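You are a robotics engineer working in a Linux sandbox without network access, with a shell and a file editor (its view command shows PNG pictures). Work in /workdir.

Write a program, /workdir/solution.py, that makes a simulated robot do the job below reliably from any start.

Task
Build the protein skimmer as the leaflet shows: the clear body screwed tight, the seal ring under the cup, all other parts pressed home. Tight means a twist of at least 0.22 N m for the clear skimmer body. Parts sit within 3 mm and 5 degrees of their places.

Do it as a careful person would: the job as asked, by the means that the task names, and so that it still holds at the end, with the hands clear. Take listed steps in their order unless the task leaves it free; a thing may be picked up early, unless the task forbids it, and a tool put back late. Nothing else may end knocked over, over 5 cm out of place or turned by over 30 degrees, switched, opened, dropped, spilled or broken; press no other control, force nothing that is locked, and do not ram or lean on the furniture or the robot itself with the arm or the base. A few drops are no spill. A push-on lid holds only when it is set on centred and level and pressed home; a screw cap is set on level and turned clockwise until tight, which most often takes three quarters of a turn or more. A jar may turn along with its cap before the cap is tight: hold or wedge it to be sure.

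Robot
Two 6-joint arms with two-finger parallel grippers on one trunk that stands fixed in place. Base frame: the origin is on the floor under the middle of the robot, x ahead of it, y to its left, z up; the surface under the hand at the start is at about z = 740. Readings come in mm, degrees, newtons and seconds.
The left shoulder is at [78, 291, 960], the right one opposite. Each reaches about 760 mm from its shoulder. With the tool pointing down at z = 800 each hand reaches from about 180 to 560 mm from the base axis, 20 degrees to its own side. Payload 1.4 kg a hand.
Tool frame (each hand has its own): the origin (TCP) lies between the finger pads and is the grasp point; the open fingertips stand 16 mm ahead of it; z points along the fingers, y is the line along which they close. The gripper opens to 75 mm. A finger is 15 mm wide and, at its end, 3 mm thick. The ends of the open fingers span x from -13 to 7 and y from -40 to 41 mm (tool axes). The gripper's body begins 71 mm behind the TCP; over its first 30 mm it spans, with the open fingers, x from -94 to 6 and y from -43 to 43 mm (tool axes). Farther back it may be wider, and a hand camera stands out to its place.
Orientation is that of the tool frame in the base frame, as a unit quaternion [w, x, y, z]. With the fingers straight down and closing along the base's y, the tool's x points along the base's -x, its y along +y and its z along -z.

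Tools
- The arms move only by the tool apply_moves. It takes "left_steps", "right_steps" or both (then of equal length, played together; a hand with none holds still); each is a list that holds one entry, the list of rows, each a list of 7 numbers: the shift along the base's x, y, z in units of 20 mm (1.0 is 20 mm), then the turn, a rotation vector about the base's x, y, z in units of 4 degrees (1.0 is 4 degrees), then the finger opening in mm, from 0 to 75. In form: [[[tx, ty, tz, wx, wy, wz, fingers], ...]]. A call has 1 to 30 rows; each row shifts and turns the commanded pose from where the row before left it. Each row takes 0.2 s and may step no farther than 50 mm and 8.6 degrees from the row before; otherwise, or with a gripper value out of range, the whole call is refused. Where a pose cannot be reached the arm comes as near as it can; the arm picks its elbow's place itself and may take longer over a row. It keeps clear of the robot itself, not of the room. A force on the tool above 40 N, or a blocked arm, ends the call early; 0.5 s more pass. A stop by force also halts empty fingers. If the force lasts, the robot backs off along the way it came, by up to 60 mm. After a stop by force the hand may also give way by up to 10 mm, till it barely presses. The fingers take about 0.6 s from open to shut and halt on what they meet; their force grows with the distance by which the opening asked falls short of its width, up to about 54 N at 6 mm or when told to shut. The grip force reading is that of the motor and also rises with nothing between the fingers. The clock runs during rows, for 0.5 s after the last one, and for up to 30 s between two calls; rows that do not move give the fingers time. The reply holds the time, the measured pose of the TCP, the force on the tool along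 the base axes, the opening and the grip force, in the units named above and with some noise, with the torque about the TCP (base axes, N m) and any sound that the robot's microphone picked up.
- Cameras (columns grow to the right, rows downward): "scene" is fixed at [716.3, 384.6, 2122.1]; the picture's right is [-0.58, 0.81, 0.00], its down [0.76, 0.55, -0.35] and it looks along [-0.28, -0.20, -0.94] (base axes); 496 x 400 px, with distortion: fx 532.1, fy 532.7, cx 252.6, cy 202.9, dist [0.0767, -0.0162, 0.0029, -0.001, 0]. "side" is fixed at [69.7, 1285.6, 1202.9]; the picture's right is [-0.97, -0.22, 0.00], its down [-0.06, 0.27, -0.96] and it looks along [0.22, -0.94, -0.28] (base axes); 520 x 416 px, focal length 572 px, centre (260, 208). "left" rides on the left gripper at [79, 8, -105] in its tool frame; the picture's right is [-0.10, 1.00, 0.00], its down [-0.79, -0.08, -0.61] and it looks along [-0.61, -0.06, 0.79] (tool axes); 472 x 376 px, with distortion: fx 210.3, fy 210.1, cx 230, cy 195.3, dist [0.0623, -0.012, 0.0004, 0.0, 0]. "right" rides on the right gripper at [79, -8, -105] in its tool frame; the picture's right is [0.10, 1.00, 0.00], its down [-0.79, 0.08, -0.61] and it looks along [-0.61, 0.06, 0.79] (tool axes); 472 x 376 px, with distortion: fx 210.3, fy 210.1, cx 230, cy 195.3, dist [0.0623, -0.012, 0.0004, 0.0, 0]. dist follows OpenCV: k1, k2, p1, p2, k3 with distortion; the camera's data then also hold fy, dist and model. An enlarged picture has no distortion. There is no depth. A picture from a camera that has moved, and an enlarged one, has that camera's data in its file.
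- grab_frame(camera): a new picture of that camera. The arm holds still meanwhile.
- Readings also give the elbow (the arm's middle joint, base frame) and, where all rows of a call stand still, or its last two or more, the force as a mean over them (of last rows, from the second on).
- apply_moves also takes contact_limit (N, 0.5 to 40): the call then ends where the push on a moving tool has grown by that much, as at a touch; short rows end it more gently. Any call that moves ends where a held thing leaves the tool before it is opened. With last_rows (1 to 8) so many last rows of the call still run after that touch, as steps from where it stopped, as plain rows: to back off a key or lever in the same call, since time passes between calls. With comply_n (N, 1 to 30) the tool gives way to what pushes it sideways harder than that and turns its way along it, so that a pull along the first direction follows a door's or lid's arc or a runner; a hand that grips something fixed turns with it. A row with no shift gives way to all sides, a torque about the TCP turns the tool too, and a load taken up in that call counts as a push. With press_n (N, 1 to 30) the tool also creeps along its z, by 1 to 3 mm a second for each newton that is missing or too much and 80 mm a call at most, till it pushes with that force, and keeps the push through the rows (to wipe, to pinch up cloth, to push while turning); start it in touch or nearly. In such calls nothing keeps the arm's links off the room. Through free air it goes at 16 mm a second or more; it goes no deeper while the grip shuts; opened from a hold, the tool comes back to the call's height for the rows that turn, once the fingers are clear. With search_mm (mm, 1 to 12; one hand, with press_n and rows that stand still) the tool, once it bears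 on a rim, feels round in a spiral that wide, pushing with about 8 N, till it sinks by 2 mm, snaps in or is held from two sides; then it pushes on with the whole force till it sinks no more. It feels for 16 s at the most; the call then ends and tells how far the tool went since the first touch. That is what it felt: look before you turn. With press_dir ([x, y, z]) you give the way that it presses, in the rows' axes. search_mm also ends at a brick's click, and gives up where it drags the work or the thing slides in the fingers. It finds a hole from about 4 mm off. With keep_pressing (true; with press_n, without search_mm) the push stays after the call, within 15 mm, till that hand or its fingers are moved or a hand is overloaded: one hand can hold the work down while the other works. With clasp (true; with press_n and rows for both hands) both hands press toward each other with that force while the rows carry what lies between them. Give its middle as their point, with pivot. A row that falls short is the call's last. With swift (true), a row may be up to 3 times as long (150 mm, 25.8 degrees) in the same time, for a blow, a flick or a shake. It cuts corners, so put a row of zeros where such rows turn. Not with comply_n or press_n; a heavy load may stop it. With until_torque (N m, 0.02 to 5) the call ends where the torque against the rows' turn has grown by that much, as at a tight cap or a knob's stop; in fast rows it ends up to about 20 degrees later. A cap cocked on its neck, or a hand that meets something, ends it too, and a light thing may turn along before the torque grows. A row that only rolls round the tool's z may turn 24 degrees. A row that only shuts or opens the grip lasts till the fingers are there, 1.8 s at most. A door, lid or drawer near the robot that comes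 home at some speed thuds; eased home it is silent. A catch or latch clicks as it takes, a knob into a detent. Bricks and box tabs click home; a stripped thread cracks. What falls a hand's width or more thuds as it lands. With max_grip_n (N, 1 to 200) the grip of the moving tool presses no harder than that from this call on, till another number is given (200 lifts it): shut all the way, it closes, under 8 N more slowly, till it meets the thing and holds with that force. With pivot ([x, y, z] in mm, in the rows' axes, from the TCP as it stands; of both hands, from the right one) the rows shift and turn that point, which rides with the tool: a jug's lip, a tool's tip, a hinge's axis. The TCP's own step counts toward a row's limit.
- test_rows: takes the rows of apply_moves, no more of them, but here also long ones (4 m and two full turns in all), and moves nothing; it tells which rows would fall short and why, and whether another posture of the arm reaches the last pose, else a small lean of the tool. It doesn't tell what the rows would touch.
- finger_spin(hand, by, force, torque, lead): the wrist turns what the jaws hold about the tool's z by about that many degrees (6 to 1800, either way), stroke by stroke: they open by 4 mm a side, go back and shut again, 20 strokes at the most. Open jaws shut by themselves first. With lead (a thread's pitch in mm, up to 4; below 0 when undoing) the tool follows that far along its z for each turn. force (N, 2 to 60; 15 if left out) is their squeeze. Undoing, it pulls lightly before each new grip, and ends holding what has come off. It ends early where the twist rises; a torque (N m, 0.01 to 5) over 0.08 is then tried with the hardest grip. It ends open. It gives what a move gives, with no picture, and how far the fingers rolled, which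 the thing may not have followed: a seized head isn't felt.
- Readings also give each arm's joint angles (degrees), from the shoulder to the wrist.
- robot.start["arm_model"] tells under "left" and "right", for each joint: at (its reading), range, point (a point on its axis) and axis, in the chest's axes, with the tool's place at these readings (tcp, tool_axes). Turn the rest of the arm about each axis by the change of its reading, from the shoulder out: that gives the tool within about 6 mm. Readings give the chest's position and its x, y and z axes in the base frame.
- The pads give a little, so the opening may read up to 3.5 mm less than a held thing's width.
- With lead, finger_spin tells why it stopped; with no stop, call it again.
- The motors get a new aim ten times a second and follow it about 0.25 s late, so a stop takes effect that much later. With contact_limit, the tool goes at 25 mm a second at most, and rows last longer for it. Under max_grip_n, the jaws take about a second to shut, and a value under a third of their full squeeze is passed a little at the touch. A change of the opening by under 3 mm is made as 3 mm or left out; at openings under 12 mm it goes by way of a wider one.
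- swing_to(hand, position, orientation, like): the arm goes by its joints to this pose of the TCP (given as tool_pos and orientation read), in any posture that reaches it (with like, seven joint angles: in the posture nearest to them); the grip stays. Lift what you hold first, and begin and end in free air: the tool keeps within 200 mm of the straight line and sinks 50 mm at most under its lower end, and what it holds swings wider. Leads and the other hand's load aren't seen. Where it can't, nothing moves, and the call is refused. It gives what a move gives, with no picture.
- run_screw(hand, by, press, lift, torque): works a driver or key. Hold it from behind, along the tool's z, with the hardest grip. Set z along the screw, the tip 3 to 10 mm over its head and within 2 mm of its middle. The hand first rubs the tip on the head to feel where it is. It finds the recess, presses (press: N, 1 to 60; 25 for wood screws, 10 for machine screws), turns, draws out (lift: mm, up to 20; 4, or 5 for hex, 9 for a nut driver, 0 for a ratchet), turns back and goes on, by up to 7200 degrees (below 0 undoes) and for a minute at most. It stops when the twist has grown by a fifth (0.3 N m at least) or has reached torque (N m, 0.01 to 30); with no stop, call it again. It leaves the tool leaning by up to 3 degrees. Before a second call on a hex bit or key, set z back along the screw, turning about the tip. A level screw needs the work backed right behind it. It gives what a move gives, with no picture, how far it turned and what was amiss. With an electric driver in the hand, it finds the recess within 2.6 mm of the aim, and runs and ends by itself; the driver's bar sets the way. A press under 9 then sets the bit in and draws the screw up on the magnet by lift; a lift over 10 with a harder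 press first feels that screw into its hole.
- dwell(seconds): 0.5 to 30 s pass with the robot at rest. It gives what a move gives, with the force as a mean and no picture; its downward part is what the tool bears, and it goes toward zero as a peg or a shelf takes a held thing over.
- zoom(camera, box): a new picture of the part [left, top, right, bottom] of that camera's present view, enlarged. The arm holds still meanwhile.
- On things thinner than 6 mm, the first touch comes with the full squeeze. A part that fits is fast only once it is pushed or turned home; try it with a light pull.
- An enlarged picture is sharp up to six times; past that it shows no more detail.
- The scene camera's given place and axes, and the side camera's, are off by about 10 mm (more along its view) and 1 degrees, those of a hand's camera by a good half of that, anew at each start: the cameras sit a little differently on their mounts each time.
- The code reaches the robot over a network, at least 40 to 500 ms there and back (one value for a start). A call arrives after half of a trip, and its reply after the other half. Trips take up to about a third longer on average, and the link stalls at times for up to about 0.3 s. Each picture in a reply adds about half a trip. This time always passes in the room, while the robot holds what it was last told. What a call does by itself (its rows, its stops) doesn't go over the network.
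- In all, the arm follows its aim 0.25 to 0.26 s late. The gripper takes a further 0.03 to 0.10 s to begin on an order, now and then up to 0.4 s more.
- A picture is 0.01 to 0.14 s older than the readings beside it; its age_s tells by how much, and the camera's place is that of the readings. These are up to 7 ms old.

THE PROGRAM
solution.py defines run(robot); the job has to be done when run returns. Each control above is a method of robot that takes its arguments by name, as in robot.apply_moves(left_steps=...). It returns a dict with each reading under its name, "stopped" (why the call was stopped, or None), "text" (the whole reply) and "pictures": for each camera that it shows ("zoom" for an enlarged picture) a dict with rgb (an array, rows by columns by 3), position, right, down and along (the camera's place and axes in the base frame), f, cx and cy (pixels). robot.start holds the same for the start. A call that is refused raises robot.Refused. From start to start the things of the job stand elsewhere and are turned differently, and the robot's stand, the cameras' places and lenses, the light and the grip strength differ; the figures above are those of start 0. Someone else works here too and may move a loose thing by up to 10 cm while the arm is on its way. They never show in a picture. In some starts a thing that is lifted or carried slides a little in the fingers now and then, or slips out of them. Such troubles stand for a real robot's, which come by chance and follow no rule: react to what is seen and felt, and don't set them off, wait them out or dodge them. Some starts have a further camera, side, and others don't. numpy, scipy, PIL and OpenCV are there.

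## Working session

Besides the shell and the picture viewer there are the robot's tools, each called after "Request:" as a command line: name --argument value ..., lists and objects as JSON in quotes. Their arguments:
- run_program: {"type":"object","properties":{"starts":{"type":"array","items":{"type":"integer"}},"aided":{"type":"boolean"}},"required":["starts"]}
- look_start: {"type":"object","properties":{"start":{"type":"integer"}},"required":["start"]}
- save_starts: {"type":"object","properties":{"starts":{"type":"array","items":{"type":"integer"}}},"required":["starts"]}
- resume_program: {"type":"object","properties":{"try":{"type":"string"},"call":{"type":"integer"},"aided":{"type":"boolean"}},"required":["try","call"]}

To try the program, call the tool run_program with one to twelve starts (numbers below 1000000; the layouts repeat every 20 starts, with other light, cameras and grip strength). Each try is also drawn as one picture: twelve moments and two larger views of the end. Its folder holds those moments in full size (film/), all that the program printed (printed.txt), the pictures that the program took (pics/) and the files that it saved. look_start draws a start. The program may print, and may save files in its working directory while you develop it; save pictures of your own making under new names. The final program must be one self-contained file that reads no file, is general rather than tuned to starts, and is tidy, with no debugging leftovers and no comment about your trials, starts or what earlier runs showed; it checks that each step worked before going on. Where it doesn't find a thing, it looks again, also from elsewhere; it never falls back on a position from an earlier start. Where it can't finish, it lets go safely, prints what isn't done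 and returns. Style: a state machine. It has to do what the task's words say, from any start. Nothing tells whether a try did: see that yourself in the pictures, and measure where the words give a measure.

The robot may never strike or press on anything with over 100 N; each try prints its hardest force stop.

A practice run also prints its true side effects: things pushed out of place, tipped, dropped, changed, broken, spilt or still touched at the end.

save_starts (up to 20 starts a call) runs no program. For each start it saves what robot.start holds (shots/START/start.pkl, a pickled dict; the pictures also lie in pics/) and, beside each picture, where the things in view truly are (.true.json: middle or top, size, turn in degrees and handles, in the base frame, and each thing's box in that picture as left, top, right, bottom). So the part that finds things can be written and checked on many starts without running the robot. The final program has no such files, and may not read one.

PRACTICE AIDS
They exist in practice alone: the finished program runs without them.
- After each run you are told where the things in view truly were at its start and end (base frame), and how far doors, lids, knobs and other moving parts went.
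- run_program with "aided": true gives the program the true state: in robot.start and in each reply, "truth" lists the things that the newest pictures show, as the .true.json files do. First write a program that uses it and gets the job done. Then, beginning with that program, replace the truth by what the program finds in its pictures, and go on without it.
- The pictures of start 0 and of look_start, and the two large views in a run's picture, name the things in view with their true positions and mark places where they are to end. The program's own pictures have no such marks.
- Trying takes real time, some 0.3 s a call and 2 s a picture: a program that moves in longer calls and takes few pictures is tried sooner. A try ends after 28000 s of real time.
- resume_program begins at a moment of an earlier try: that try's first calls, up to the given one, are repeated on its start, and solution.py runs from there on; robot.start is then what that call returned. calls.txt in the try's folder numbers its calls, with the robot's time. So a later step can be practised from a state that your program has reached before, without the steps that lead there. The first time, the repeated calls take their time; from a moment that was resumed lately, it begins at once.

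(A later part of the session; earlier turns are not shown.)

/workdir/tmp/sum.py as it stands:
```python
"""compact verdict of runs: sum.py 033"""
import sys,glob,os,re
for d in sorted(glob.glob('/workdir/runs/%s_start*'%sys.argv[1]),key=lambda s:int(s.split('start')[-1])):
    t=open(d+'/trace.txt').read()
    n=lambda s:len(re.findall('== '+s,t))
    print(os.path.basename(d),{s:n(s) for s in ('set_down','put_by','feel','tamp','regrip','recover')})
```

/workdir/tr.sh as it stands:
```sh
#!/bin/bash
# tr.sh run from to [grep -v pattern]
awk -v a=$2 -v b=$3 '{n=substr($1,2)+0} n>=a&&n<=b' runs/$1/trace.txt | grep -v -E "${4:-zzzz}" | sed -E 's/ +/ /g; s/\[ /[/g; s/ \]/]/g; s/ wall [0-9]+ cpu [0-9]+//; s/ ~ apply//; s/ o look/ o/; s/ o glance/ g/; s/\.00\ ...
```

Request:
run_program --starts '[20,21,22,23,24,25,26,27,28,29,30,31]' --aided true

```text
start 20: the program ran to its end; ended at 970 s after 592 calls; force stops 0; side effects: none; picture: runs/036_start20/film.png
truly, at the start (base frame, mm): skimmer base middle [318.0, 15.0, 773.0], turned 107.0 degrees; black seal ring middle [300.0, -207.0, 761.0], turned -100.0 degrees; red bubble plate middle [460.0, 475.0, 750.0], turned 32.0 degrees; clear skimmer body middle [448.0, 303.0, 773.0], turned 153.0 degrees; collection cup middle [495.0, -257.0, 771.0], turned 131.0 degrees; red cup lid middle [540.0, -17.0, 753.0], turned 115.0 degrees; grey drain pipe middle [319.0, 405.0, 797.0], turned -96.0 degrees; red level knob middle [460.0, 125.0, 754.0], turned -117.0 degrees; blue air tube middle [285.0, -287.0, 800.0], turned -100.0 degrees; white air muffler middle [449.0, -391.0, 753.0], turned 36.0 degrees; skimmer parts holder middle [295.0, -236.0, 754.0], turned -100.0 degrees
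truly, at the end (base frame, mm): skimmer base middle [318.0, 15.0, 773.0], turned 107.0 degrees; black seal ring middle [318.0, 15.0, 893.0], turned 70.0 degrees; red bubble plate middle [318.0, 15.0, 798.0], turned -33.0 degrees; clear skimmer body middle [318.0, 15.0, 842.0], turned 106.0 degrees; collection cup middle [318.0, 15.0, 926.0], turned -180.0 degrees; red cup lid middle [318.0, 15.0, 964.0], turned 108.0 degrees; grey drain pipe middle [298.0, 80.0, 826.0], turned -63.0 degrees; red level knob middle [298.0, 80.0, 881.0], turned -36.0 degrees; blue air tube middle [337.0, -48.0, 840.0], turned -143.0 degrees; white air muffler middle [337.0, -48.0, 897.0], turned -147.0 degrees; skimmer parts holder middle [292.0, -237.0, 754.0], turned -102.0 degrees
[329] close_in: the lid is not where it was
[592] The skimmer is built.
wall 1084 cpu 86 calls 592

start 21: the program ran to its end; ended at 830 s after 574 calls; force stops 0; side effects: none; picture: runs/036_start21/film.png
truly, at the start (base frame, mm): skimmer base middle [383.0, -9.0, 773.0], turned -7.0 degrees; black seal ring middle [417.0, -209.0, 761.0], turned -72.0 degrees; red bubble plate middle [576.0, 88.0, 750.0], turned -79.0 degrees; clear skimmer body middle [412.0, 182.0, 773.0], turned -146.0 degrees; collection cup middle [380.0, -505.0, 771.0], turned 154.0 degrees; red cup lid middle [327.0, -407.0, 753.0], turned 31.0 degrees; grey drain pipe middle [575.0, 273.0, 797.0], turned -126.0 degrees; red level knob middle [567.0, -20.0, 754.0], turned 66.0 degrees; blue air tube middle [443.0, -287.0, 800.0], turned -72.0 degrees; white air muffler middle [304.0, -115.0, 753.0], turned 115.0 degrees; skimmer parts holder middle [427.0, -237.0, 754.0], turned -72.0 degrees
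truly, at the end (base frame, mm): skimmer base middle [382.0, -7.0, 773.0], turned -9.0 degrees; black seal ring middle [382.0, -7.0, 893.0], turned -44.0 degrees; red bubble plate middle [382.0, -7.0, 798.0], turned -107.0 degrees; clear skimmer body middle [382.0, -7.0, 842.0], turned 120.0 degrees; collection cup middle [382.0, -7.0, 926.0], turned -133.0 degrees; red cup lid middle [382.0, -7.0, 964.0], turned 117.0 degrees; grey drain pipe middle [450.0, -17.0, 826.0], turned 66.0 degrees; red level knob middle [450.0, -17.0, 881.0], turned 90.0 degrees; blue air tube middle [317.0, 3.0, 840.0], turned 61.0 degrees; white air muffler middle [317.0, 3.0, 897.0], turned -148.0 degrees
[574] The skimmer is built.
wall 998 cpu 78 calls 574

start 22: the program ran to its end; ended at 827 s after 580 calls; force stops 0; side effects: none; picture: runs/036_start22/film.png
truly, at the start (base frame, mm): skimmer base middle [290.0, 31.0, 773.0], turned -152.0 degrees; black seal ring middle [514.0, -179.0, 761.0], turned -87.0 degrees; red bubble plate middle [342.0, 233.0, 750.0], turned -143.0 degrees; clear skimmer body middle [508.0, 69.0, 773.0], turned -10.0 degrees; collection cup middle [313.0, -276.0, 771.0], turned -97.0 degrees; red cup lid middle [225.0, -289.0, 753.0], turned 105.0 degrees; grey drain pipe middle [272.0, 351.0, 797.0], turned -106.0 degrees; red level knob middle [382.0, 373.0, 754.0], turned -29.0 degrees; blue air tube middle [518.0, -261.0, 800.0], turned -87.0 degrees; white air muffler middle [198.0, -102.0, 753.0], turned -32.0 degrees; skimmer parts holder middle [516.0, -209.0, 754.0], turned -87.0 degrees
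truly, at the end (base frame, mm): skimmer base middle [286.0, 35.0, 773.0], turned -156.0 degrees; black seal ring middle [286.0, 35.0, 893.0], turned 26.0 degrees; red bubble plate middle [286.0, 35.0, 798.0], turned -179.0 degrees; clear skimmer body middle [286.0, 35.0, 842.0], turned 36.0 degrees; collection cup middle [286.0, 35.0, 926.0], turned -65.0 degrees; red cup lid middle [286.0, 35.0, 964.0], turned -148.0 degrees; grey drain pipe middle [224.0, 7.0, 826.0], turned 138.0 degrees; red level knob middle [224.0, 7.0, 881.0], turned -144.0 degrees; blue air tube middle [346.0, 61.0, 840.0], turned 160.0 degrees; white air muffler middle [346.0, 61.0, 897.0], turned -130.0 degrees
[580] The skimmer is built.
wall 957 cpu 81 calls 580

start 23: the program ran to its end; ended at 319 s after 253 calls; force stops 0; side effects: none; picture: runs/036_start23/film.png
truly, at the start (base frame, mm): skimmer base middle [469.0, 130.0, 773.0], turned 9.0 degrees; black seal ring middle [522.0, -171.0, 761.0], turned -92.0 degrees; red bubble plate middle [341.0, -28.0, 750.0], turned 76.0 degrees; clear skimmer body middle [649.0, 331.0, 773.0], turned 117.0 degrees; collection cup middle [463.0, -349.0, 771.0], turned 64.0 degrees; red cup lid middle [526.0, -67.0, 753.0], turned 72.0 degrees; grey drain pipe middle [364.0, 395.0, 797.0], turned -121.0 degrees; red level knob middle [443.0, -45.0, 754.0], turned 122.0 degrees; blue air tube middle [520.0, -253.0, 800.0], turned -92.0 degrees; white air muffler middle [568.0, -374.0, 753.0], turned 130.0 degrees; skimmer parts holder middle [522.0, -201.0, 754.0], turned -92.0 degrees
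truly, at the end (base frame, mm): skimmer base middle [364.0, 81.0, 773.0], turned 0.0 degrees; black seal ring middle [522.0, -171.0, 761.0], turned -92.0 degrees; red bubble plate middle [364.0, 81.0, 798.0], turned 85.0 degrees; clear skimmer body middle [656.0, 341.0, 773.0], turned 34.0 degrees; collection cup middle [463.0, -349.0, 771.0], turned 64.0 degrees; red cup lid middle [526.0, -67.0, 753.0], turned 72.0 degrees; grey drain pipe middle [364.0, 395.0, 797.0], turned -121.0 degrees; red level knob middle [443.0, -45.0, 754.0], turned 122.0 degrees; blue air tube middle [520.0, -253.0, 800.0], turned -92.0 degrees; white air muffler middle [568.0, -374.0, 753.0], turned 130.0 degrees
[143] set_down: the body has slipped out of the fingers
[171] reach: the body is not where it was
[187] reach: the body is not where it was
[203] reach: the body is not where it was
[219] reach: the body is not where it was
[235] reach: the body is not where it was
[251] reach: the body is not where it was
[253] Not fitted: body, ring, cup, lid, pipe, knob, tube, muffler
wall 423 cpu 55 calls 253

start 24: the program ran to its end; ended at 785 s after 580 calls; force stops 0; side effects: none; picture: runs/036_start24/film.png
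truly, at the start (base frame, mm): skimmer base middle [433.0, -98.0, 773.0], turned 140.0 degrees; black seal ring middle [568.0, -265.0, 761.0], turned -86.0 degrees; red bubble plate middle [357.0, 70.0, 750.0], turned 113.0 degrees; clear skimmer body middle [495.0, 140.0, 773.0], turned -146.0 degrees; collection cup middle [610.0, -559.0, 771.0], turned 111.0 degrees; red cup lid middle [616.0, -19.0, 753.0], turned 91.0 degrees; grey drain pipe middle [546.0, 332.0, 797.0], turned -74.0 degrees; red level knob middle [377.0, 150.0, 754.0], turned 29.0 degrees; blue air tube middle [573.0, -347.0, 800.0], turned -86.0 degrees; white air muffler middle [374.0, -437.0, 753.0], turned -169.0 degrees; skimmer parts holder middle [570.0, -295.0, 754.0], turned -86.0 degrees
truly, at the end (base frame, mm): skimmer base middle [433.0, -98.0, 773.0], turned 140.0 degrees; black seal ring middle [433.0, -98.0, 893.0], turned -53.0 degrees; red bubble plate middle [433.0, -98.0, 798.0], turned 93.0 degrees; clear skimmer body middle [433.0, -98.0, 842.0], turned 58.0 degrees; collection cup middle [433.0, -98.0, 926.0], turned 166.0 degrees; red cup lid middle [433.0, -98.0, 964.0], turned 67.0 degrees; grey drain pipe middle [380.0, -55.0, 826.0], turned -128.0 degrees; red level knob middle [380.0, -55.0, 881.0], turned -101.0 degrees; blue air tube middle [484.0, -140.0, 840.0], turned -37.0 degrees; white air muffler middle [484.0, -140.0, 897.0], turned 136.0 degrees
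[500] reach: the muffler is not where it was
[580] The skimmer is built.
wall 940 cpu 76 calls 580

start 25: the program ran to its end; ended at 1258 s after 781 calls; force stops 0; side effects: none; picture: runs/036_start25/film.png
truly, at the start (base frame, mm): skimmer base middle [441.0, 159.0, 773.0], turned -76.0 degrees; black seal ring middle [436.0, -134.0, 761.0], turned -90.0 degrees; red bubble plate middle [252.0, -52.0, 750.0], turned 145.0 degrees; clear skimmer body middle [272.0, 323.0, 773.0], turned 64.0 degrees; collection cup middle [320.0, -423.0, 771.0], turned 156.0 degrees; red cup lid middle [356.0, -4.0, 753.0], turned -119.0 degrees; grey drain pipe middle [391.0, 314.0, 797.0], turned -62.0 degrees; red level knob middle [278.0, 24.0, 754.0], turned 34.0 degrees; blue air tube middle [436.0, -216.0, 800.0], turned -90.0 degrees; white air muffler middle [339.0, -155.0, 753.0], turned -106.0 degrees; skimmer parts holder middle [436.0, -164.0, 754.0], turned -90.0 degrees; leaflet middle [690.0, 97.0, 873.0], turned -88.0 degrees
truly, at the end (base frame, mm): skimmer base middle [287.0, 123.0, 773.0], turned 14.0 degrees; black seal ring middle [287.0, 123.0, 893.0], turned 93.0 degrees; red bubble plate middle [287.0, 123.0, 798.0], turned 179.0 degrees; clear skimmer body middle [287.0, 123.0, 842.0], turned -53.0 degrees; collection cup middle [287.0, 123.0, 926.0], turned -98.0 degrees; red cup lid middle [287.0, 123.0, 964.0], turned -58.0 degrees; grey drain pipe middle [353.0, 139.0, 826.0], turned -92.0 degrees; red level knob middle [353.0, 139.0, 881.0], turned 47.0 degrees; blue air tube middle [223.0, 106.0, 840.0], turned 54.0 degrees; white air muffler middle [223.0, 106.0, 897.0], turned -165.0 degrees
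[71] set_down: the pipe is not where it was
[113] set_down: the base is not where it was
[433] reach: the cup is not where it was
[513] close_in: the lid is not where it was
[781] The skimmer is built.
wall 1372 cpu 111 calls 781

start 26: the program ran to its end; ended at 1249 s after 636 calls; force stops 0; side effects: none; picture: runs/036_start26/film.png
truly, at the start (base frame, mm): skimmer base middle [345.0, 33.0, 773.0], turned 20.0 degrees; black seal ring middle [536.0, -41.0, 761.0], turned -106.0 degrees; red bubble plate middle [493.0, 236.0, 750.0], turned -112.0 degrees; clear skimmer body middle [328.0, 257.0, 773.0], turned -17.0 degrees; collection cup middle [483.0, -254.0, 771.0], turned 136.0 degrees; red cup lid middle [275.0, -295.0, 753.0], turned 154.0 degrees; grey drain pipe middle [498.0, 501.0, 797.0], turned -115.0 degrees; red level knob middle [285.0, 170.0, 754.0], turned 5.0 degrees; blue air tube middle [514.0, -119.0, 800.0], turned -106.0 degrees; white air muffler middle [280.0, -136.0, 753.0], turned -93.0 degrees; leaflet middle [721.0, 171.0, 873.0], turned -94.0 degrees; skimmer parts holder middle [528.0, -69.0, 754.0], turned -106.0 degrees
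truly, at the end (base frame, mm): skimmer base middle [345.0, 33.0, 773.0], turned 20.0 degrees; black seal ring middle [345.0, 33.0, 893.0], turned -49.0 degrees; red bubble plate middle [345.0, 33.0, 798.0], turned -152.0 degrees; clear skimmer body middle [345.0, 33.0, 842.0], turned 109.0 degrees; collection cup middle [345.0, 33.0, 926.0], turned -174.0 degrees; red cup lid middle [345.0, 33.0, 964.0], turned -89.0 degrees; grey drain pipe middle [409.0, 56.0, 826.0], turned 170.0 degrees; red level knob middle [356.0, 397.0, 753.0], turned -85.0 degrees; blue air tube middle [508.0, -123.0, 800.0], turned -104.0 degrees; white air muffler middle [280.0, -136.0, 753.0], turned -93.0 degrees
[490] feel: the knob does not go in
[522] feel: the knob does not go in
[549] feel: the knob does not go in
[572] feel: the knob does not go in
[600] feel: the knob does not go in
[623] feel: the knob does not go in
[636] Not fitted: knob, tube, muffler
wall 1599 cpu 89 calls 636

start 27: the program ran to its end; ended at 825 s after 829 calls; force stops 0; side effects: none; picture: runs/036_start27/film.png
truly, at the start (base frame, mm): skimmer base middle [538.0, -93.0, 773.0], turned 78.0 degrees; black seal ring middle [468.0, -274.0, 761.0], turned -97.0 degrees; red bubble plate middle [358.0, 89.0, 750.0], turned -72.0 degrees; clear skimmer body middle [508.0, 171.0, 773.0], turned -61.0 degrees; collection cup middle [350.0, -509.0, 771.0], turned -16.0 degrees; red cup lid middle [332.0, -18.0, 753.0], turned 70.0 degrees; grey drain pipe middle [634.0, 226.0, 797.0], turned -99.0 degrees; red level knob middle [409.0, -109.0, 754.0], turned -94.0 degrees; blue air tube middle [458.0, -355.0, 800.0], turned -97.0 degrees; white air muffler middle [530.0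, -429.0, 753.0], turned -104.0 degrees; skimmer parts holder middle [465.0, -304.0, 754.0], turned -97.0 degrees
truly, at the end (base frame, mm): skimmer base middle [317.0, -161.0, 773.0], turned 90.0 degrees; black seal ring middle [468.0, -274.0, 761.0], turned -97.0 degrees; red bubble plate middle [317.0, -161.0, 798.0], turned -33.0 degrees; clear skimmer body middle [317.0, -161.0, 842.0], turned -134.0 degrees; collection cup middle [350.0, -509.0, 771.0], turned -16.0 degrees; red cup lid middle [332.0, -18.0, 753.0], turned 70.0 degrees; grey drain pipe middle [634.0, 226.0, 797.0], turned -99.0 degrees; red level knob middle [409.0, -109.0, 754.0], turned -94.0 degrees; blue air tube middle [458.0, -355.0, 800.0], turned -97.0 degrees; white air muffler middle [530.0, -429.0, 753.0], turned -104.0 degrees
[246] set_down: the tube is not where it was
[350] set_down: the body has slipped out of the fingers
[606] choose: the ring is nowhere to be seen
[658] choose: there is no way to bring the ring home
[692] choose: there is no way to bring the ring home
[726] choose: there is no way to bring the ring home
[760] choose: there is no way to bring the ring home
[794] choose: there is no way to bring the ring home
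[828] choose: there is no way to bring the ring home
[829] Not fitted: ring, cup, lid, pipe, knob, tube, muffler
wall 1057 cpu 125 calls 829

start 28: the program ran to its end; ended at 373 s after 272 calls; force stops 0; side effects: none; picture: runs/036_start28/film.png
truly, at the start (base frame, mm): skimmer base middle [444.0, 5.0, 773.0], turned -67.0 degrees; black seal ring middle [358.0, -266.0, 761.0], turned -56.0 degrees; red bubble plate middle [267.0, -131.0, 750.0], turned -11.0 degrees; clear skimmer body middle [606.0, 386.0, 773.0], turned -140.0 degrees; collection cup middle [580.0, -488.0, 771.0], turned 150.0 degrees; red cup lid middle [305.0, 45.0, 753.0], turned -116.0 degrees; grey drain pipe middle [521.0, 224.0, 797.0], turned -57.0 degrees; red level knob middle [454.0, 315.0, 754.0], turned 175.0 degrees; blue air tube middle [404.0, -333.0, 800.0], turned -56.0 degrees; white air muffler middle [572.0, -110.0, 753.0], turned -112.0 degrees; skimmer parts holder middle [374.0, -290.0, 754.0], turned -56.0 degrees
truly, at the end (base frame, mm): skimmer base middle [345.0, 143.0, 773.0], turned -15.0 degrees; black seal ring middle [358.0, -266.0, 761.0], turned -56.0 degrees; red bubble plate middle [345.0, 143.0, 798.0], turned 64.0 degrees; clear skimmer body middle [422.0, 409.0, 773.0], turned 24.0 degrees; collection cup middle [580.0, -488.0, 771.0], turned 150.0 degrees; red cup lid middle [305.0, 45.0, 753.0], turned -116.0 degrees; grey drain pipe middle [521.0, 224.0, 797.0], turned -57.0 degrees; red level knob middle [454.0, 315.0, 754.0], turned 175.0 degrees; blue air tube middle [404.0, -333.0, 800.0], turned -56.0 degrees; white air muffler middle [572.0, -110.0, 753.0], turned -112.0 degrees; skimmer parts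 holder middle [374.0, -290.0, 754.0], turned -56.0 degrees
[80] reach: the tube is not where it was
[219] set_down: the body has slipped out of the fingers
Traceback (most recent call last):
  File "solution.py", line 2536, in run
    Assembly(robot).run()
    ~~~~~~~~~~~~~~~~~~~^^
  File "solution.py", line 1906, in run
    state = state()
  File "solution.py", line 2515, in outer
    return inner(self, *a)
  File "solution.py", line 2114, in explore
    self.seek(arm.side, self.eyes.cameras[arm.side].view())
    ~~~~~~~~~^^^^^^^^^^^^^^^^^^^^^^^^^^^^^^^^^^^^^^^^^^^^^^
  File "solution.py", line 2010, in seek
    self.eyes.finds_on_table(camera, part, search)
    ~~~~~~~~~~~~~~~~~~~~~~~~^^^^^^^^^^^^^^^^^^^^^^
  File "solution.py", line 1479, in finds_on_table
    for score, T in search.find(part.name, self.scenery(camera.T[:3, 3]))[:3]:
                    ~~~~~~~~~~~^^^^^^^^^^^^^^^^^^^^^^^^^^^^^^^^^^^^^^^^^^
  File "solution.py", line 915, in find
    score, T = self.rate(name, T, world)
               ~~~~~~~~~^^^^^^^^^^^^^^^^
  File "solution.py", line 898, in rate
    score = fit.support * float(self.match(*self.patch(thing, world), np.zeros((1, 2)))[0])
                                ~~~~~~~~~~~~~~~~~~~~~~~~~~~~~~~~~~~~~~~~~~~~~~~~~~~~~~~^^^
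IndexError: invalid index to scalar variable.

wall 491 cpu 89 calls 272

start 29: the program ran to its end; ended at 1128 s after 638 calls; force stops 0; side effects: none; picture: runs/036_start29/film.png
truly, at the start (base frame, mm): skimmer base middle [349.0, -31.0, 773.0], turned -24.0 degrees; black seal ring middle [346.0, -223.0, 761.0], turned -67.0 degrees; red bubble plate middle [403.0, 416.0, 750.0], turned 123.0 degrees; clear skimmer body middle [530.0, 255.0, 773.0], turned 51.0 degrees; collection cup middle [393.0, -452.0, 771.0], turned 1.0 degrees; red cup lid middle [523.0, -191.0, 753.0], turned 82.0 degrees; grey drain pipe middle [312.0, 308.0, 797.0], turned -102.0 degrees; red level knob middle [196.0, 15.0, 754.0], turned -162.0 degrees; blue air tube middle [378.0, -298.0, 800.0], turned -67.0 degrees; white air muffler middle [236.0, -390.0, 753.0], turned -15.0 degrees; skimmer parts holder middle [358.0, -250.0, 754.0], turned -67.0 degrees
truly, at the end (base frame, mm): skimmer base middle [285.0, -35.0, 773.0], turned 60.0 degrees; black seal ring middle [284.0, -34.0, 893.0], turned 18.0 degrees; red bubble plate middle [285.0, -35.0, 798.0], turned 59.0 degrees; clear skimmer body middle [285.0, -35.0, 842.0], turned 168.0 degrees; collection cup middle [285.0, -35.0, 926.0], turned 76.0 degrees; red cup lid middle [285.0, -35.0, 964.0], turned 121.0 degrees; grey drain pipe middle [319.0, 24.0, 826.0], turned -83.0 degrees; red level knob middle [319.0, 24.0, 881.0], turned -177.0 degrees; blue air tube middle [252.0, -92.0, 840.0], turned -120.0 degrees; white air muffler middle [252.0, -92.0, 897.0], turned 145.0 degrees; skimmer parts holder middle [357.0, -250.0, 754.0], turned -67.0 degrees; purple rock middle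 [319.0, 846.0, 765.0], turned -5.0 degrees
[384] reach: the lid is not where it was
[488] reach: the right arm was stopped: out of reach
[638] The skimmer is built.
wall 1218 cpu 90 calls 638

start 30: the program ran to its end; ended at 1084 s after 779 calls; force stops 0; side effects: none; picture: runs/036_start30/film.png
truly, at the start (base frame, mm): skimmer base middle [409.0, -75.0, 773.0], turned -127.0 degrees; black seal ring middle [324.0, -251.0, 761.0], turned -88.0 degrees; red bubble plate middle [217.0, -47.0, 750.0], turned 4.0 degrees; clear skimmer body middle [262.0, 459.0, 773.0], turned 108.0 degrees; collection cup middle [441.0, -506.0, 771.0], turned -138.0 degrees; red cup lid middle [227.0, -377.0, 753.0], turned -73.0 degrees; grey drain pipe middle [307.0, 341.0, 797.0], turned -52.0 degrees; red level knob middle [403.0, 102.0, 754.0], turned 49.0 degrees; blue air tube middle [328.0, -333.0, 800.0], turned -88.0 degrees; white air muffler middle [330.0, -411.0, 753.0], turned 18.0 degrees; skimmer parts holder middle [326.0, -281.0, 754.0], turned -88.0 degrees; leaflet middle [691.0, -23.0, 873.0], turned -105.0 degrees
truly, at the end (base frame, mm): skimmer base middle [357.0, -29.0, 773.0], turned 75.0 degrees; black seal ring middle [358.0, -29.0, 893.0], turned 41.0 degrees; red bubble plate middle [357.0, -29.0, 798.0], turned 46.0 degrees; clear skimmer body middle [357.0, -29.0, 842.0], turned 53.0 degrees; collection cup middle [357.0, -29.0, 926.0], turned -63.0 degrees; red cup lid middle [357.0, -29.0, 964.0], turned 17.0 degrees; grey drain pipe middle [374.0, 37.0, 826.0], turned -50.0 degrees; red level knob middle [374.0, 37.0, 881.0], turned 68.0 degrees; blue air tube middle [340.0, -93.0, 840.0], turned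 -120.0 degrees; white air muffler middle [340.0, -93.0, 897.0], turned 104.0 degrees; skimmer parts holder middle [327.0, -280.0, 754.0], turned -87.0 degrees
[76] set_down: the base has slipped out of the fingers
[117] close_in: the plate is not where it was
[438] close_in: the lid is not where it was
[462] close_in: the lid is not where it was
[517] feel: the lid does not go in
[779] The skimmer is built.
wall 1268 cpu 97 calls 779

start 31: the program ran to its end; ended at 886 s after 594 calls; force stops 0; side effects: none; picture: runs/036_start31/film.png
truly, at the start (base frame, mm): skimmer base middle [455.0, 78.0, 773.0], turned -30.0 degrees; black seal ring middle [485.0, -93.0, 761.0], turned -83.0 degrees; red bubble plate middle [435.0, 440.0, 750.0], turned -144.0 degrees; clear skimmer body middle [413.0, 273.0, 773.0], turned -147.0 degrees; collection cup middle [364.0, -126.0, 771.0], turned -42.0 degrees; red cup lid middle [660.0, -309.0, 753.0], turned 70.0 degrees; grey drain pipe middle [523.0, 380.0, 797.0], turned -59.0 degrees; red level knob middle [607.0, 42.0, 754.0], turned 3.0 degrees; blue air tube middle [495.0, -174.0, 800.0], turned -83.0 degrees; white air muffler middle [505.0, -320.0, 753.0], turned -110.0 degrees; skimmer parts holder middle [489.0, -123.0, 754.0], turned -83.0 degrees
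truly, at the end (base frame, mm): skimmer base middle [326.0, 41.0, 773.0], turned 90.0 degrees; black seal ring middle [326.0, 41.0, 893.0], turned -26.0 degrees; red bubble plate middle [326.0, 41.0, 798.0], turned 157.0 degrees; clear skimmer body middle [326.0, 41.0, 842.0], turned -151.0 degrees; collection cup middle [326.0, 41.0, 926.0], turned -40.0 degrees; red cup lid middle [326.0, 41.0, 964.0], turned 120.0 degrees; grey drain pipe middle [326.0, 109.0, 826.0], turned -134.0 degrees; red level knob middle [326.0, 109.0, 881.0], turned -36.0 degrees; blue air tube middle [326.0, -25.0, 840.0], turned -99.0 degrees; white air muffler middle [326.0, -25.0, 897.0], turned 120.0 degrees
[594] The skimmer is built.
wall 1059 cpu 78 calls 594
```

```bash
cd /workdir; python3 tmp/sum.py 036; ./tr.sh 036_start23 112 190
```

```text
036_start20 {'set_down': 3, 'put_by': 0, 'feel': 0, 'tamp': 0, 'regrip': 3, 'recover': 1}
036_start21 {'set_down': 1, 'put_by': 0, 'feel': 0, 'tamp': 0, 'regrip': 6, 'recover': 0}
036_start22 {'set_down': 3, 'put_by': 0, 'feel': 0, 'tamp': 0, 'regrip': 3, 'recover': 0}
036_start23 {'set_down': 2, 'put_by': 0, 'feel': 0, 'tamp': 0, 'regrip': 0, 'recover': 7}
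036_start24 {'set_down': 2, 'put_by': 0, 'feel': 0, 'tamp': 0, 'regrip': 3, 'recover': 1}
036_start25 {'set_down': 5, 'put_by': 1, 'feel': 0, 'tamp': 1, 'regrip': 3, 'recover': 4}
036_start26 {'set_down': 4, 'put_by': 1, 'feel': 7, 'tamp': 0, 'regrip': 3, 'recover': 6}
036_start27 {'set_down': 6, 'put_by': 1, 'feel': 0, 'tamp': 0, 'regrip': 3, 'recover': 9}
036_start28 {'set_down': 2, 'put_by': 0, 'feel': 0, 'tamp': 0, 'regrip': 0, 'recover': 2}
036_start29 {'set_down': 4, 'put_by': 0, 'feel': 0, 'tamp': 0, 'regrip': 3, 'recover': 2}
036_start30 {'set_down': 4, 'put_by': 0, 'feel': 1, 'tamp': 1, 'regrip': 4, 'recover': 5}
036_start31 {'set_down': 3, 'put_by': 0, 'feel': 1, 'tamp': 0, 'regrip': 3, 'recover': 0}
[112] l 2 [363.6 78.4 810.2] F [2 -1.3 0.1] M [0.05 0 -0.02] w 35.40 0  m [0.18 0.25 0.22]
[113] l 8 [362.9 79.1 856] F [0 0.1 -1.6] M [0.02 -0.04 0] w 35.40 0  m [0.18 0.25 0.22]
[114] o left base 0.84/0/526/0.7; plate 0.81/0/135/0.6
[115] o right base 0.61/0/566/0.4; plate 0.94/1/172/0.5
[116] o left base 0.86/1/648/0.7; plate 0.84/1/346/0.6
[117] o right base 0.84/0/654/0.1; plate 0.92/1/367/0.3
[117] truth [364, 81, 798] 0 85 [788, 808] base [364, 81, 773] 0 0
[117] == choose plate left [0.01 0.05 0.11]
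[117] == reach body left [370.47 10.8 99.65]
[118] r 18 [147.9 -519.4 1018.5] F [0.4 1.9 -2] M [-0.03 0.05 -0.06] w 75 0 
[119] l 20 [597 415.1 847.6] F [-5.4 -4 0.1] M [0.1 0.01 0] w 55.50 0.20 
[120] g left body 0.64/0/86/2.2; 
[121] o left body 0.71/1/178/0.8
[122] l 1 [598.2 414.9 807.1] F [-0.3 1.4 1.3] M [0.02 0.04 0.02] w 55.50 0 
[123] o left body 0.62/1/134/1.2
[124] l 8 [609.1 405.5 792.1] F [-4.6 -1.5 1.1] M [-0.05 0 0] w 55.50 0 
[125] l 8 [607.7 404 788.2] F [-0.3 -0.4 1] M [-0.05 0.01 -0.05] w 55.50 0 
[126] o left body 0.58/0/131/0.8
[127] l 8 [616.4 395.2 773.2] F [-5.3 -1.4 3.9] M [0.04 0.16 -0.07] w 55.50 0 
[127] == close_in body left [369.87 10.83 99.65]
[128] l 8 [619.7 395.3 773.1] F [-5.1 -1.7 4.2] M [0.18 0.16 0.08] w 55.50 0.40 
[129] l 8 [619.9 395.1 774.1] F [-0.7 1.8 3.5] M [0.22 0.37 -0.01] w 55.50 0 
[130] l 8 [620.1 394.6 773.3] F [-6.1 -0.7 5.5] M [0.32 0.41 0.07] w 55.50 0.10 
[131] o left body 0.82/0/132/0.6
[132] l 8 [622.7 393.1 774.4] F [-2.2 -0.4 1.9] M [-0.04 0.03 -0.03] w 55.50 0.10 
[133] l 8 [621.9 392.7 774.5] F [-6.8 -2.3 4.3] M [0.21 0.26 -0.03] w 55.50 0.10 
[134] l 8 [621.9 392.7 774.4] F [-4.6 0.5 6] M [0.46 0.59 -0.09] w 55.20 0.10 
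[135] o left body 0.87/0/130/0.6
[136] l 8 [622.2 393.1 774.8] F [-4.7 -1 4.1] M [0.14 0.26 -0.01] w 55.20 0 
[137] l 8 [621.5 392.5 774.6] F [-5.9 -2.1 5.4] M [0.21 0.29 -0.05] w 55.20 0 
[138] l 8 [622 393 774.1] F [-0.7 1.1 6] M [0.4 0.54 -0.03] w 55.20 0.10 
[139] o left body 0.88/0/132/0.3
[139] truth [649, 331, 773] 100 117 [723, 823] base [364, 81, 773] 0 0
[139] == grasp body left [369.75 10.84 99.66]
[140] l 2 [621.9 392.6 772.9] F [-2.4 1.1 2.7] M [0 0.12 -0.02] w 36.60 51 
[141] l 8 [621.2 390.3 811] F [4.7 2.9 -1.8] M [0.09 -0.02 -0.02] w 36.60 51 
[142] o left fingers 0.93/0/96/0.3; body 0.59/0/75/0.6
[142] truth [651, 330, 809] 100 99 [757, 861] base [364, 81, 773] 0 0
[142] == set_down body left [373.28 49.97 99.52]
[143] l 22 [594.8 333.3 873.2] F [-0.6 1.2 -0.6] M [-0.01 0.01 0.01] w 0 36.40 stopped in row 5 (left hand): the held thing left the tool; the comman 
[143] set_down: the body has slipped out of the fingers
[143] truth [656, 341, 773] 100 34 [707, 838] base [364, 81, 773] 0 0
[143] == recover body left [276.73 73.18 81.81]
[144] ~ swing l 0 [594 330.5 875.3] F [1.9 0.9 -1.8] M [0.05 0.01 0] w 0 36.50 
[145] l 2 [594.7 331 876] F [1 0.5 0.1] M [0.05 -0.01 0] w 54.90 0.10 
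[146] l 8 [567.1 347.3 904.6] F [5.7 0.4 -0.5] M [0.05 0 0.06] w 54.90 0 
[146] truth [656, 341, 773] 100 34 [707, 838] base [364, 81, 773] 0 0
[146] == survey body left [276.73 73.18 81.81]
[147] l 14 [151.6 521.2 1019.3] F [0.9 1.9 2.1] M [-0.01 -0.06 0.06] w 54.90 0.10 
[148] o scene leaflet 1/3/323/4.2
[149] o scene base 0.88/1/694/3.5
[150] o scene holder 0.94/0/293/0.9
[151] o scene ring 0.74/0/259/1.2
[152] o scene tube 0.97/0/90/0.6
[153] o scene muffler 0.98/0/109/0.9
[154] o scene lid 0.99/0/124/0.2
[155] o scene knob 0.91/0/99/2.2
[156] o scene cup 0.93/0/204/0.2
[157] o scene pipe 0.81/0/137/1.4
[168] o scene body 0.42/5/179/8.1
[168] truth [656, 341, 773] 100 34 [707, 838] base [364, 81, 773] 0 0
[168] == explore body left [2.37 1.85 3.72]
[168] truth [656, 341, 773] 100 34 [707, 838] base [364, 81, 773] 0 0
[168] == choose body left [2.37 1.85 3.72]
[168] == reach body left [2.37 1.85 3.72]
[169] l 16 [348.4 86.4 998.2] F [-5.5 4.9 -3.8] M [-0.05 0.01 -0.05] w 54.90 0.10  m [2.37 1.85 3.72]
[170] g left base 0.86/1/140/2.0; body 0.40/0/59/0.2; holder 0.85/0/15/0.3; lid 1/0/40/0.6; cup 0.61/0/21/0.8; knob 0.98/0/34/0.3; 
[171] o left body!missing 0.25/0/167/0.5
[171] reach: the body is not where it was
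[171] truth [656, 341, 773] 100 34 [707, 838] base [364, 81, 773] 0 0
[171] == recover body left [2.33 1.82 3.75]
[172] l 2 [348.7 85.1 998.2] F [-3.3 1.9 -1.7] M [-0.08 -0.01 -0.03] w 54.90 0.10  m [2.33 1.82 3.75]
[172] truth [656, 341, 773] 100 34 [707, 838] base [364, 81, 773] 0 0
[172] == survey body left [2.33 1.82 3.75]
[173] l 16 [149.3 521.4 1019.2] F [2 3.3 3.1] M [-0.04 0.04 0.02] w 54.90 0.10  m [2.33 1.82 3.75]
[174] o scene leaflet 1/1/325/4.3
[175] o scene base 0.94/1/416/3.3
[176] o scene holder 0.94/0/293/0.3
[177] o scene ring 0.75/0/259/1.5
[178] o scene tube 0.96/0/90/0.5
[179] o scene body 0.43/0/179/0.3
[180] o scene muffler 0.99/0/109/0.9
[181] o scene lid 0.99/0/124/0.0
[182] o scene knob 0.91/0/99/2.2
[183] o scene cup 0.93/0/204/0.7
[184] o scene pipe 0.81/0/137/1.4
[184] truth [656, 341, 773] 100 34 [707, 838] base [364, 81, 773] 0 0
[184] == explore body left [2.44 1.82 3.85]
[184] truth [656, 341, 773] 100 34 [707, 838] base [364, 81, 773] 0 0
[184] == choose body left [2.44 1.82 3.85]
[184] == reach body left [2.44 1.82 3.85]
[185] l 16 [347 85.3 998.5] F [-5.4 4.3 -3.6] M [-0.07 -0.02 -0.05] w 54.90 0.10  m [2.44 1.82 3.85]
[186] g left base 0.86/0/138/0.4; body!missing 0.32/0/59/0.1; holder 0.85/0/15/0.4; lid 1/0/40/1.0; cup 0.57/0/21/0.6; knob 0.99/0/34/0.4; 
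[187] o left body!missing 0.26/2/166/1.1
[187] reach: the body is not where it was
[187] truth [656, 341, 773] 100 34 [707, 838] base [364, 81, 773] 0 0
[187] == recover body left [2.48 1.82 3.84]
[188] l 2 [347.4 85.6 998.7] F [-3.4 2.7 -1.7] M [-0.08 0 -0.03] w 54.90 0.10  m [2.48 1.82 3.84]
[188] truth [656, 341, 773] 100 34 [707, 838] base [364, 81, 773] 0 0
[188] == survey body left [2.48 1.82 3.84]
[189] l 16 [150.2 520.8 1019.1] F [0.8 2.5 2.2] M [0.03 0.05 0.03] w 54.90 0  m [2.48 1.82 3.84]
[190] o scene leaflet 1/1/325/4.1
```

```bash
cd /workdir && ./tr.sh 036_start28 196 275 "o scene (leaflet|holder|ring|tube|muffler|lid|knob|cup|pipe)"
```

```text
[196] l 3 [343.3 140.9 808.5] F [1.6 -0.1 19.7] M [-0.07 0.16 0.04] w 16.60 54 {'heard': 'snap'}  m [0.66 -1.72 0.17]
[197] l 9 [344 140.9 810.3] F [-4.1 2.1 -1] M [-0.06 -0.17 -0.03] w 16.60 54.10  m [0.33 0.06 0.68]
[197] truth [345, 143, 798] 0 64 [788, 808] base [345, 143, 773] -15 0
[197] == release plate left [0.33 0.06 0.68]
[198] l 2 [344.3 141.3 810.4] F [0.3 -0.7 0.9] M [-0.02 -0.02 0] w 34.60 0  m [0.33 0.06 0.68]
[199] l 8 [344.4 141.1 855] F [-0.3 0.3 -2.2] M [0.04 -0.03 0] w 34.60 0  m [0.33 0.06 0.68]
[200] o left base 0.92/0/481/0.6; plate 0.90/0/130/0.5
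[201] o right base 0.68/1/547/0.4; plate 0.96/0/154/0.4
[202] o left base 0.91/1/590/0.3; plate 0.87/0/345/0.2
[203] o right base 0.83/0/576/0.2; plate 0.92/0/387/0.2
[203] truth [345, 143, 798] 0 64 [788, 808] base [345, 143, 773] -15 0
[203] == choose plate left [0.05 0.08 0.02]
[203] == reach body left [423.86 9.8 99.7]
[204] r 18 [152.5 -519.1 1016.3] F [1.4 1.7 -2.3] M [0 -0.05 -0.04] w 75 0 
[205] l 15 [535.7 322.8 849.8] F [1.5 -0.5 2.1] M [-0.03 0.05 -0.04] w 54.80 0 
[206] g left pipe 0.85/1/39/2.6; body 0.85/0/66/1.3; ring 0.33/0/22/0.3; 
[207] o left body 0.81/0/193/0.4
[208] l 1 [535 326.1 807.3] F [-2.7 0.4 1.8] M [0.05 0.09 0] w 54.80 0.10 
[209] o left body 0.81/0/212/0.7
[210] l 8 [545.5 334.8 792.5] F [-5.5 0 1] M [0.04 -0.03 0.02] w 54.80 0 
[211] l 8 [542.7 334.1 789.3] F [-3 0.4 1.8] M [0.02 0 -0.01] w 54.80 0 
[212] o left body 0.73/0/210/0.6
[213] l 8 [552.8 343.4 770.3] F [-4.4 0.5 0.8] M [-0.03 0 0.05] w 54.80 0.10 
[213] == close_in body left [423.55 9.73 99.67]
[214] l 8 [555.4 344.4 769.1] F [-3.8 -0.9 2.1] M [0.02 0.03 0.03] w 54.80 0 
[215] o left body 0.68/1/184/0.7
[215] truth [606, 386, 773] 100 -140 [723, 823] base [345, 143, 773] -15 0
[215] == grasp body left [423.63 9.69 99.64]
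[216] l 2 [555.3 344.2 768.4] F [-4.6 0.6 1] M [-0.05 0.06 -0.02] w 37 54.20 
[217] l 8 [554.8 345.1 806] F [-0.1 -0.4 -3] M [-0.07 0.01 0] w 37 53.90 
[218] o left fingers 0.92/0/97/0.4; body 0.95/0/46/0.6
[218] truth [605, 387, 808] 99 -139 [759, 858] base [345, 143, 773] -15 0
[218] == set_down body left [424.23 45.09 98.73]
[219] l 29 [297.7 491 915.9] F [0.9 -0.4 0.9] M [-0.01 0.11 -0.05] w 27.90 0 
[219] set_down: the body has slipped out of the fingers
[219] truth [347, 457, 819] 34 130 [737, 902] base [345, 143, 773] -15 0
[219] == recover body left [342.47 6.19 0.26]
[220] l 2 [298.1 489.8 915.5] F [0.6 -0.1 -0.6] M [0.06 0.04 -0.03] w 54.60 0 
[221] l 8 [269.8 517.4 938.7] F [0.4 -4.3 0.2] M [0 -0.06 0.07] w 54.60 0 
[221] truth [422, 409, 773] 100 24 [714, 831] base [345, 143, 773] -15 0
[221] == survey body left [342.47 6.19 0.26]
[222] l 21 [151.2 523.9 1020] F [1.1 3.3 2.9] M [0.01 0.01 0.08] w 54.60 0 
[223] o scene leaflet 1/1/333/3.3
[224] o scene base 0.71/1/678/1.0
[225] o scene holder 0.92/0/329/2.5
[226] o scene ring!missing 0.27/3/231/6.3
[227] o scene tube!missing 0/0/108/0.0
[228] o scene muffler 0.86/0/106/0.7
[229] o scene lid 0.95/0/141/1.3
[230] o scene knob 0.85/0/100/2.3
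[231] o scene cup 0.94/0/216/1.2
[232] o scene pipe 0.81/0/144/1.2
[243] o scene ring!missing 0.04/0/280/1.2
[244] o scene tube!missing 0.03/1/98/2.7
[245] o scene body!missing 0.30/12/198/11.9
[246] o scene body 0.80/0/410/0.5
[246] truth [422, 409, 773] 100 24 [714, 831] base [345, 143, 773] -15 0
[246] == explore body left [303.11 9.66 99.65]
[247] g side *base 0.86/0/345/1.1; base 0.82/0/127/0.9; body 0.97/0/78/0.7; holder 0.88/0/57/0.2; pipe 0.92/0/36/0.8; lid 0.98/0/21/0.2; plate 0.79/0/54/0.3; muffler 0.78/0/52/0.2; 
[254] o side ring!missing 0.11/17/181/6.2
[255] o side tube!missing 0.08/3/76/2.7
[256] o side tube 0.86/0/91/1.0
[257] l 8 [286 251.7 997.8] F [1.4 1.4 0] M [-0.07 0.04 -0.03] w 54.60 0.10 
[258] g left base 0.88/0/208/2.0; body 0.88/0/106/1.0; pipe 1/0/33/0.7; holder 0.76/0/62/0.8; plate 0.60/0/49/0.3; lid 1/0/40/0.3; tube!hidden 0.30/0/26/0.4; cup 0.60/0/31/0.4; knob 0.99/0/34/0.2
[260] o left ring!missing 0.09/11/243/5.9
[261] l 9 [347 132.8 996.9] F [-4.5 2.6 -3.5] M [-0.03 -0.02 0.05] w 54.60 0.20 
[262] g left base 0.84/1/228/1.9; holder 0.92/0/66/0.7; plate 0.53/0/56/0.2; lid 1/0/39/0.4; tube!missing 0/0/38/0.0; muffler 0.87/0/38/0.1; 
[264] o left ring!missing 0.14/13/268/6.3
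[265] l 16 [341 330.5 994.6] F [5.2 -0.6 2.1] M [-0.04 0.01 -0.02] w 54.60 0.10 
[266] g left base 0.85/1/113/2.2; body 0.83/0/101/0.5; pipe 0.93/0/43/0.4; plate 0.73/0/40/0.3; knob 0.99/0/34/0.1; 
[268] o left 
[269] l 8 [333 203.3 997.3] F [-0.2 0.5 -0.7] M [-0.05 -0.02 0.05] w 54.60 0.10 
[270] g left base 0.86/1/183/2.0; body 0.83/0/40/0.4; pipe 1/0/39/0.4; holder 0.76/0/55/0.1; plate 0.74/0/59/0.1; lid 0.97/0/43/0.1; tube 0.58/0/38/1.0; knob 0.94/0/34/0.1; muffler 0.84/0/42/0.2; cup 
[272] o left ring!missing 0.11/9/249/4.8
```

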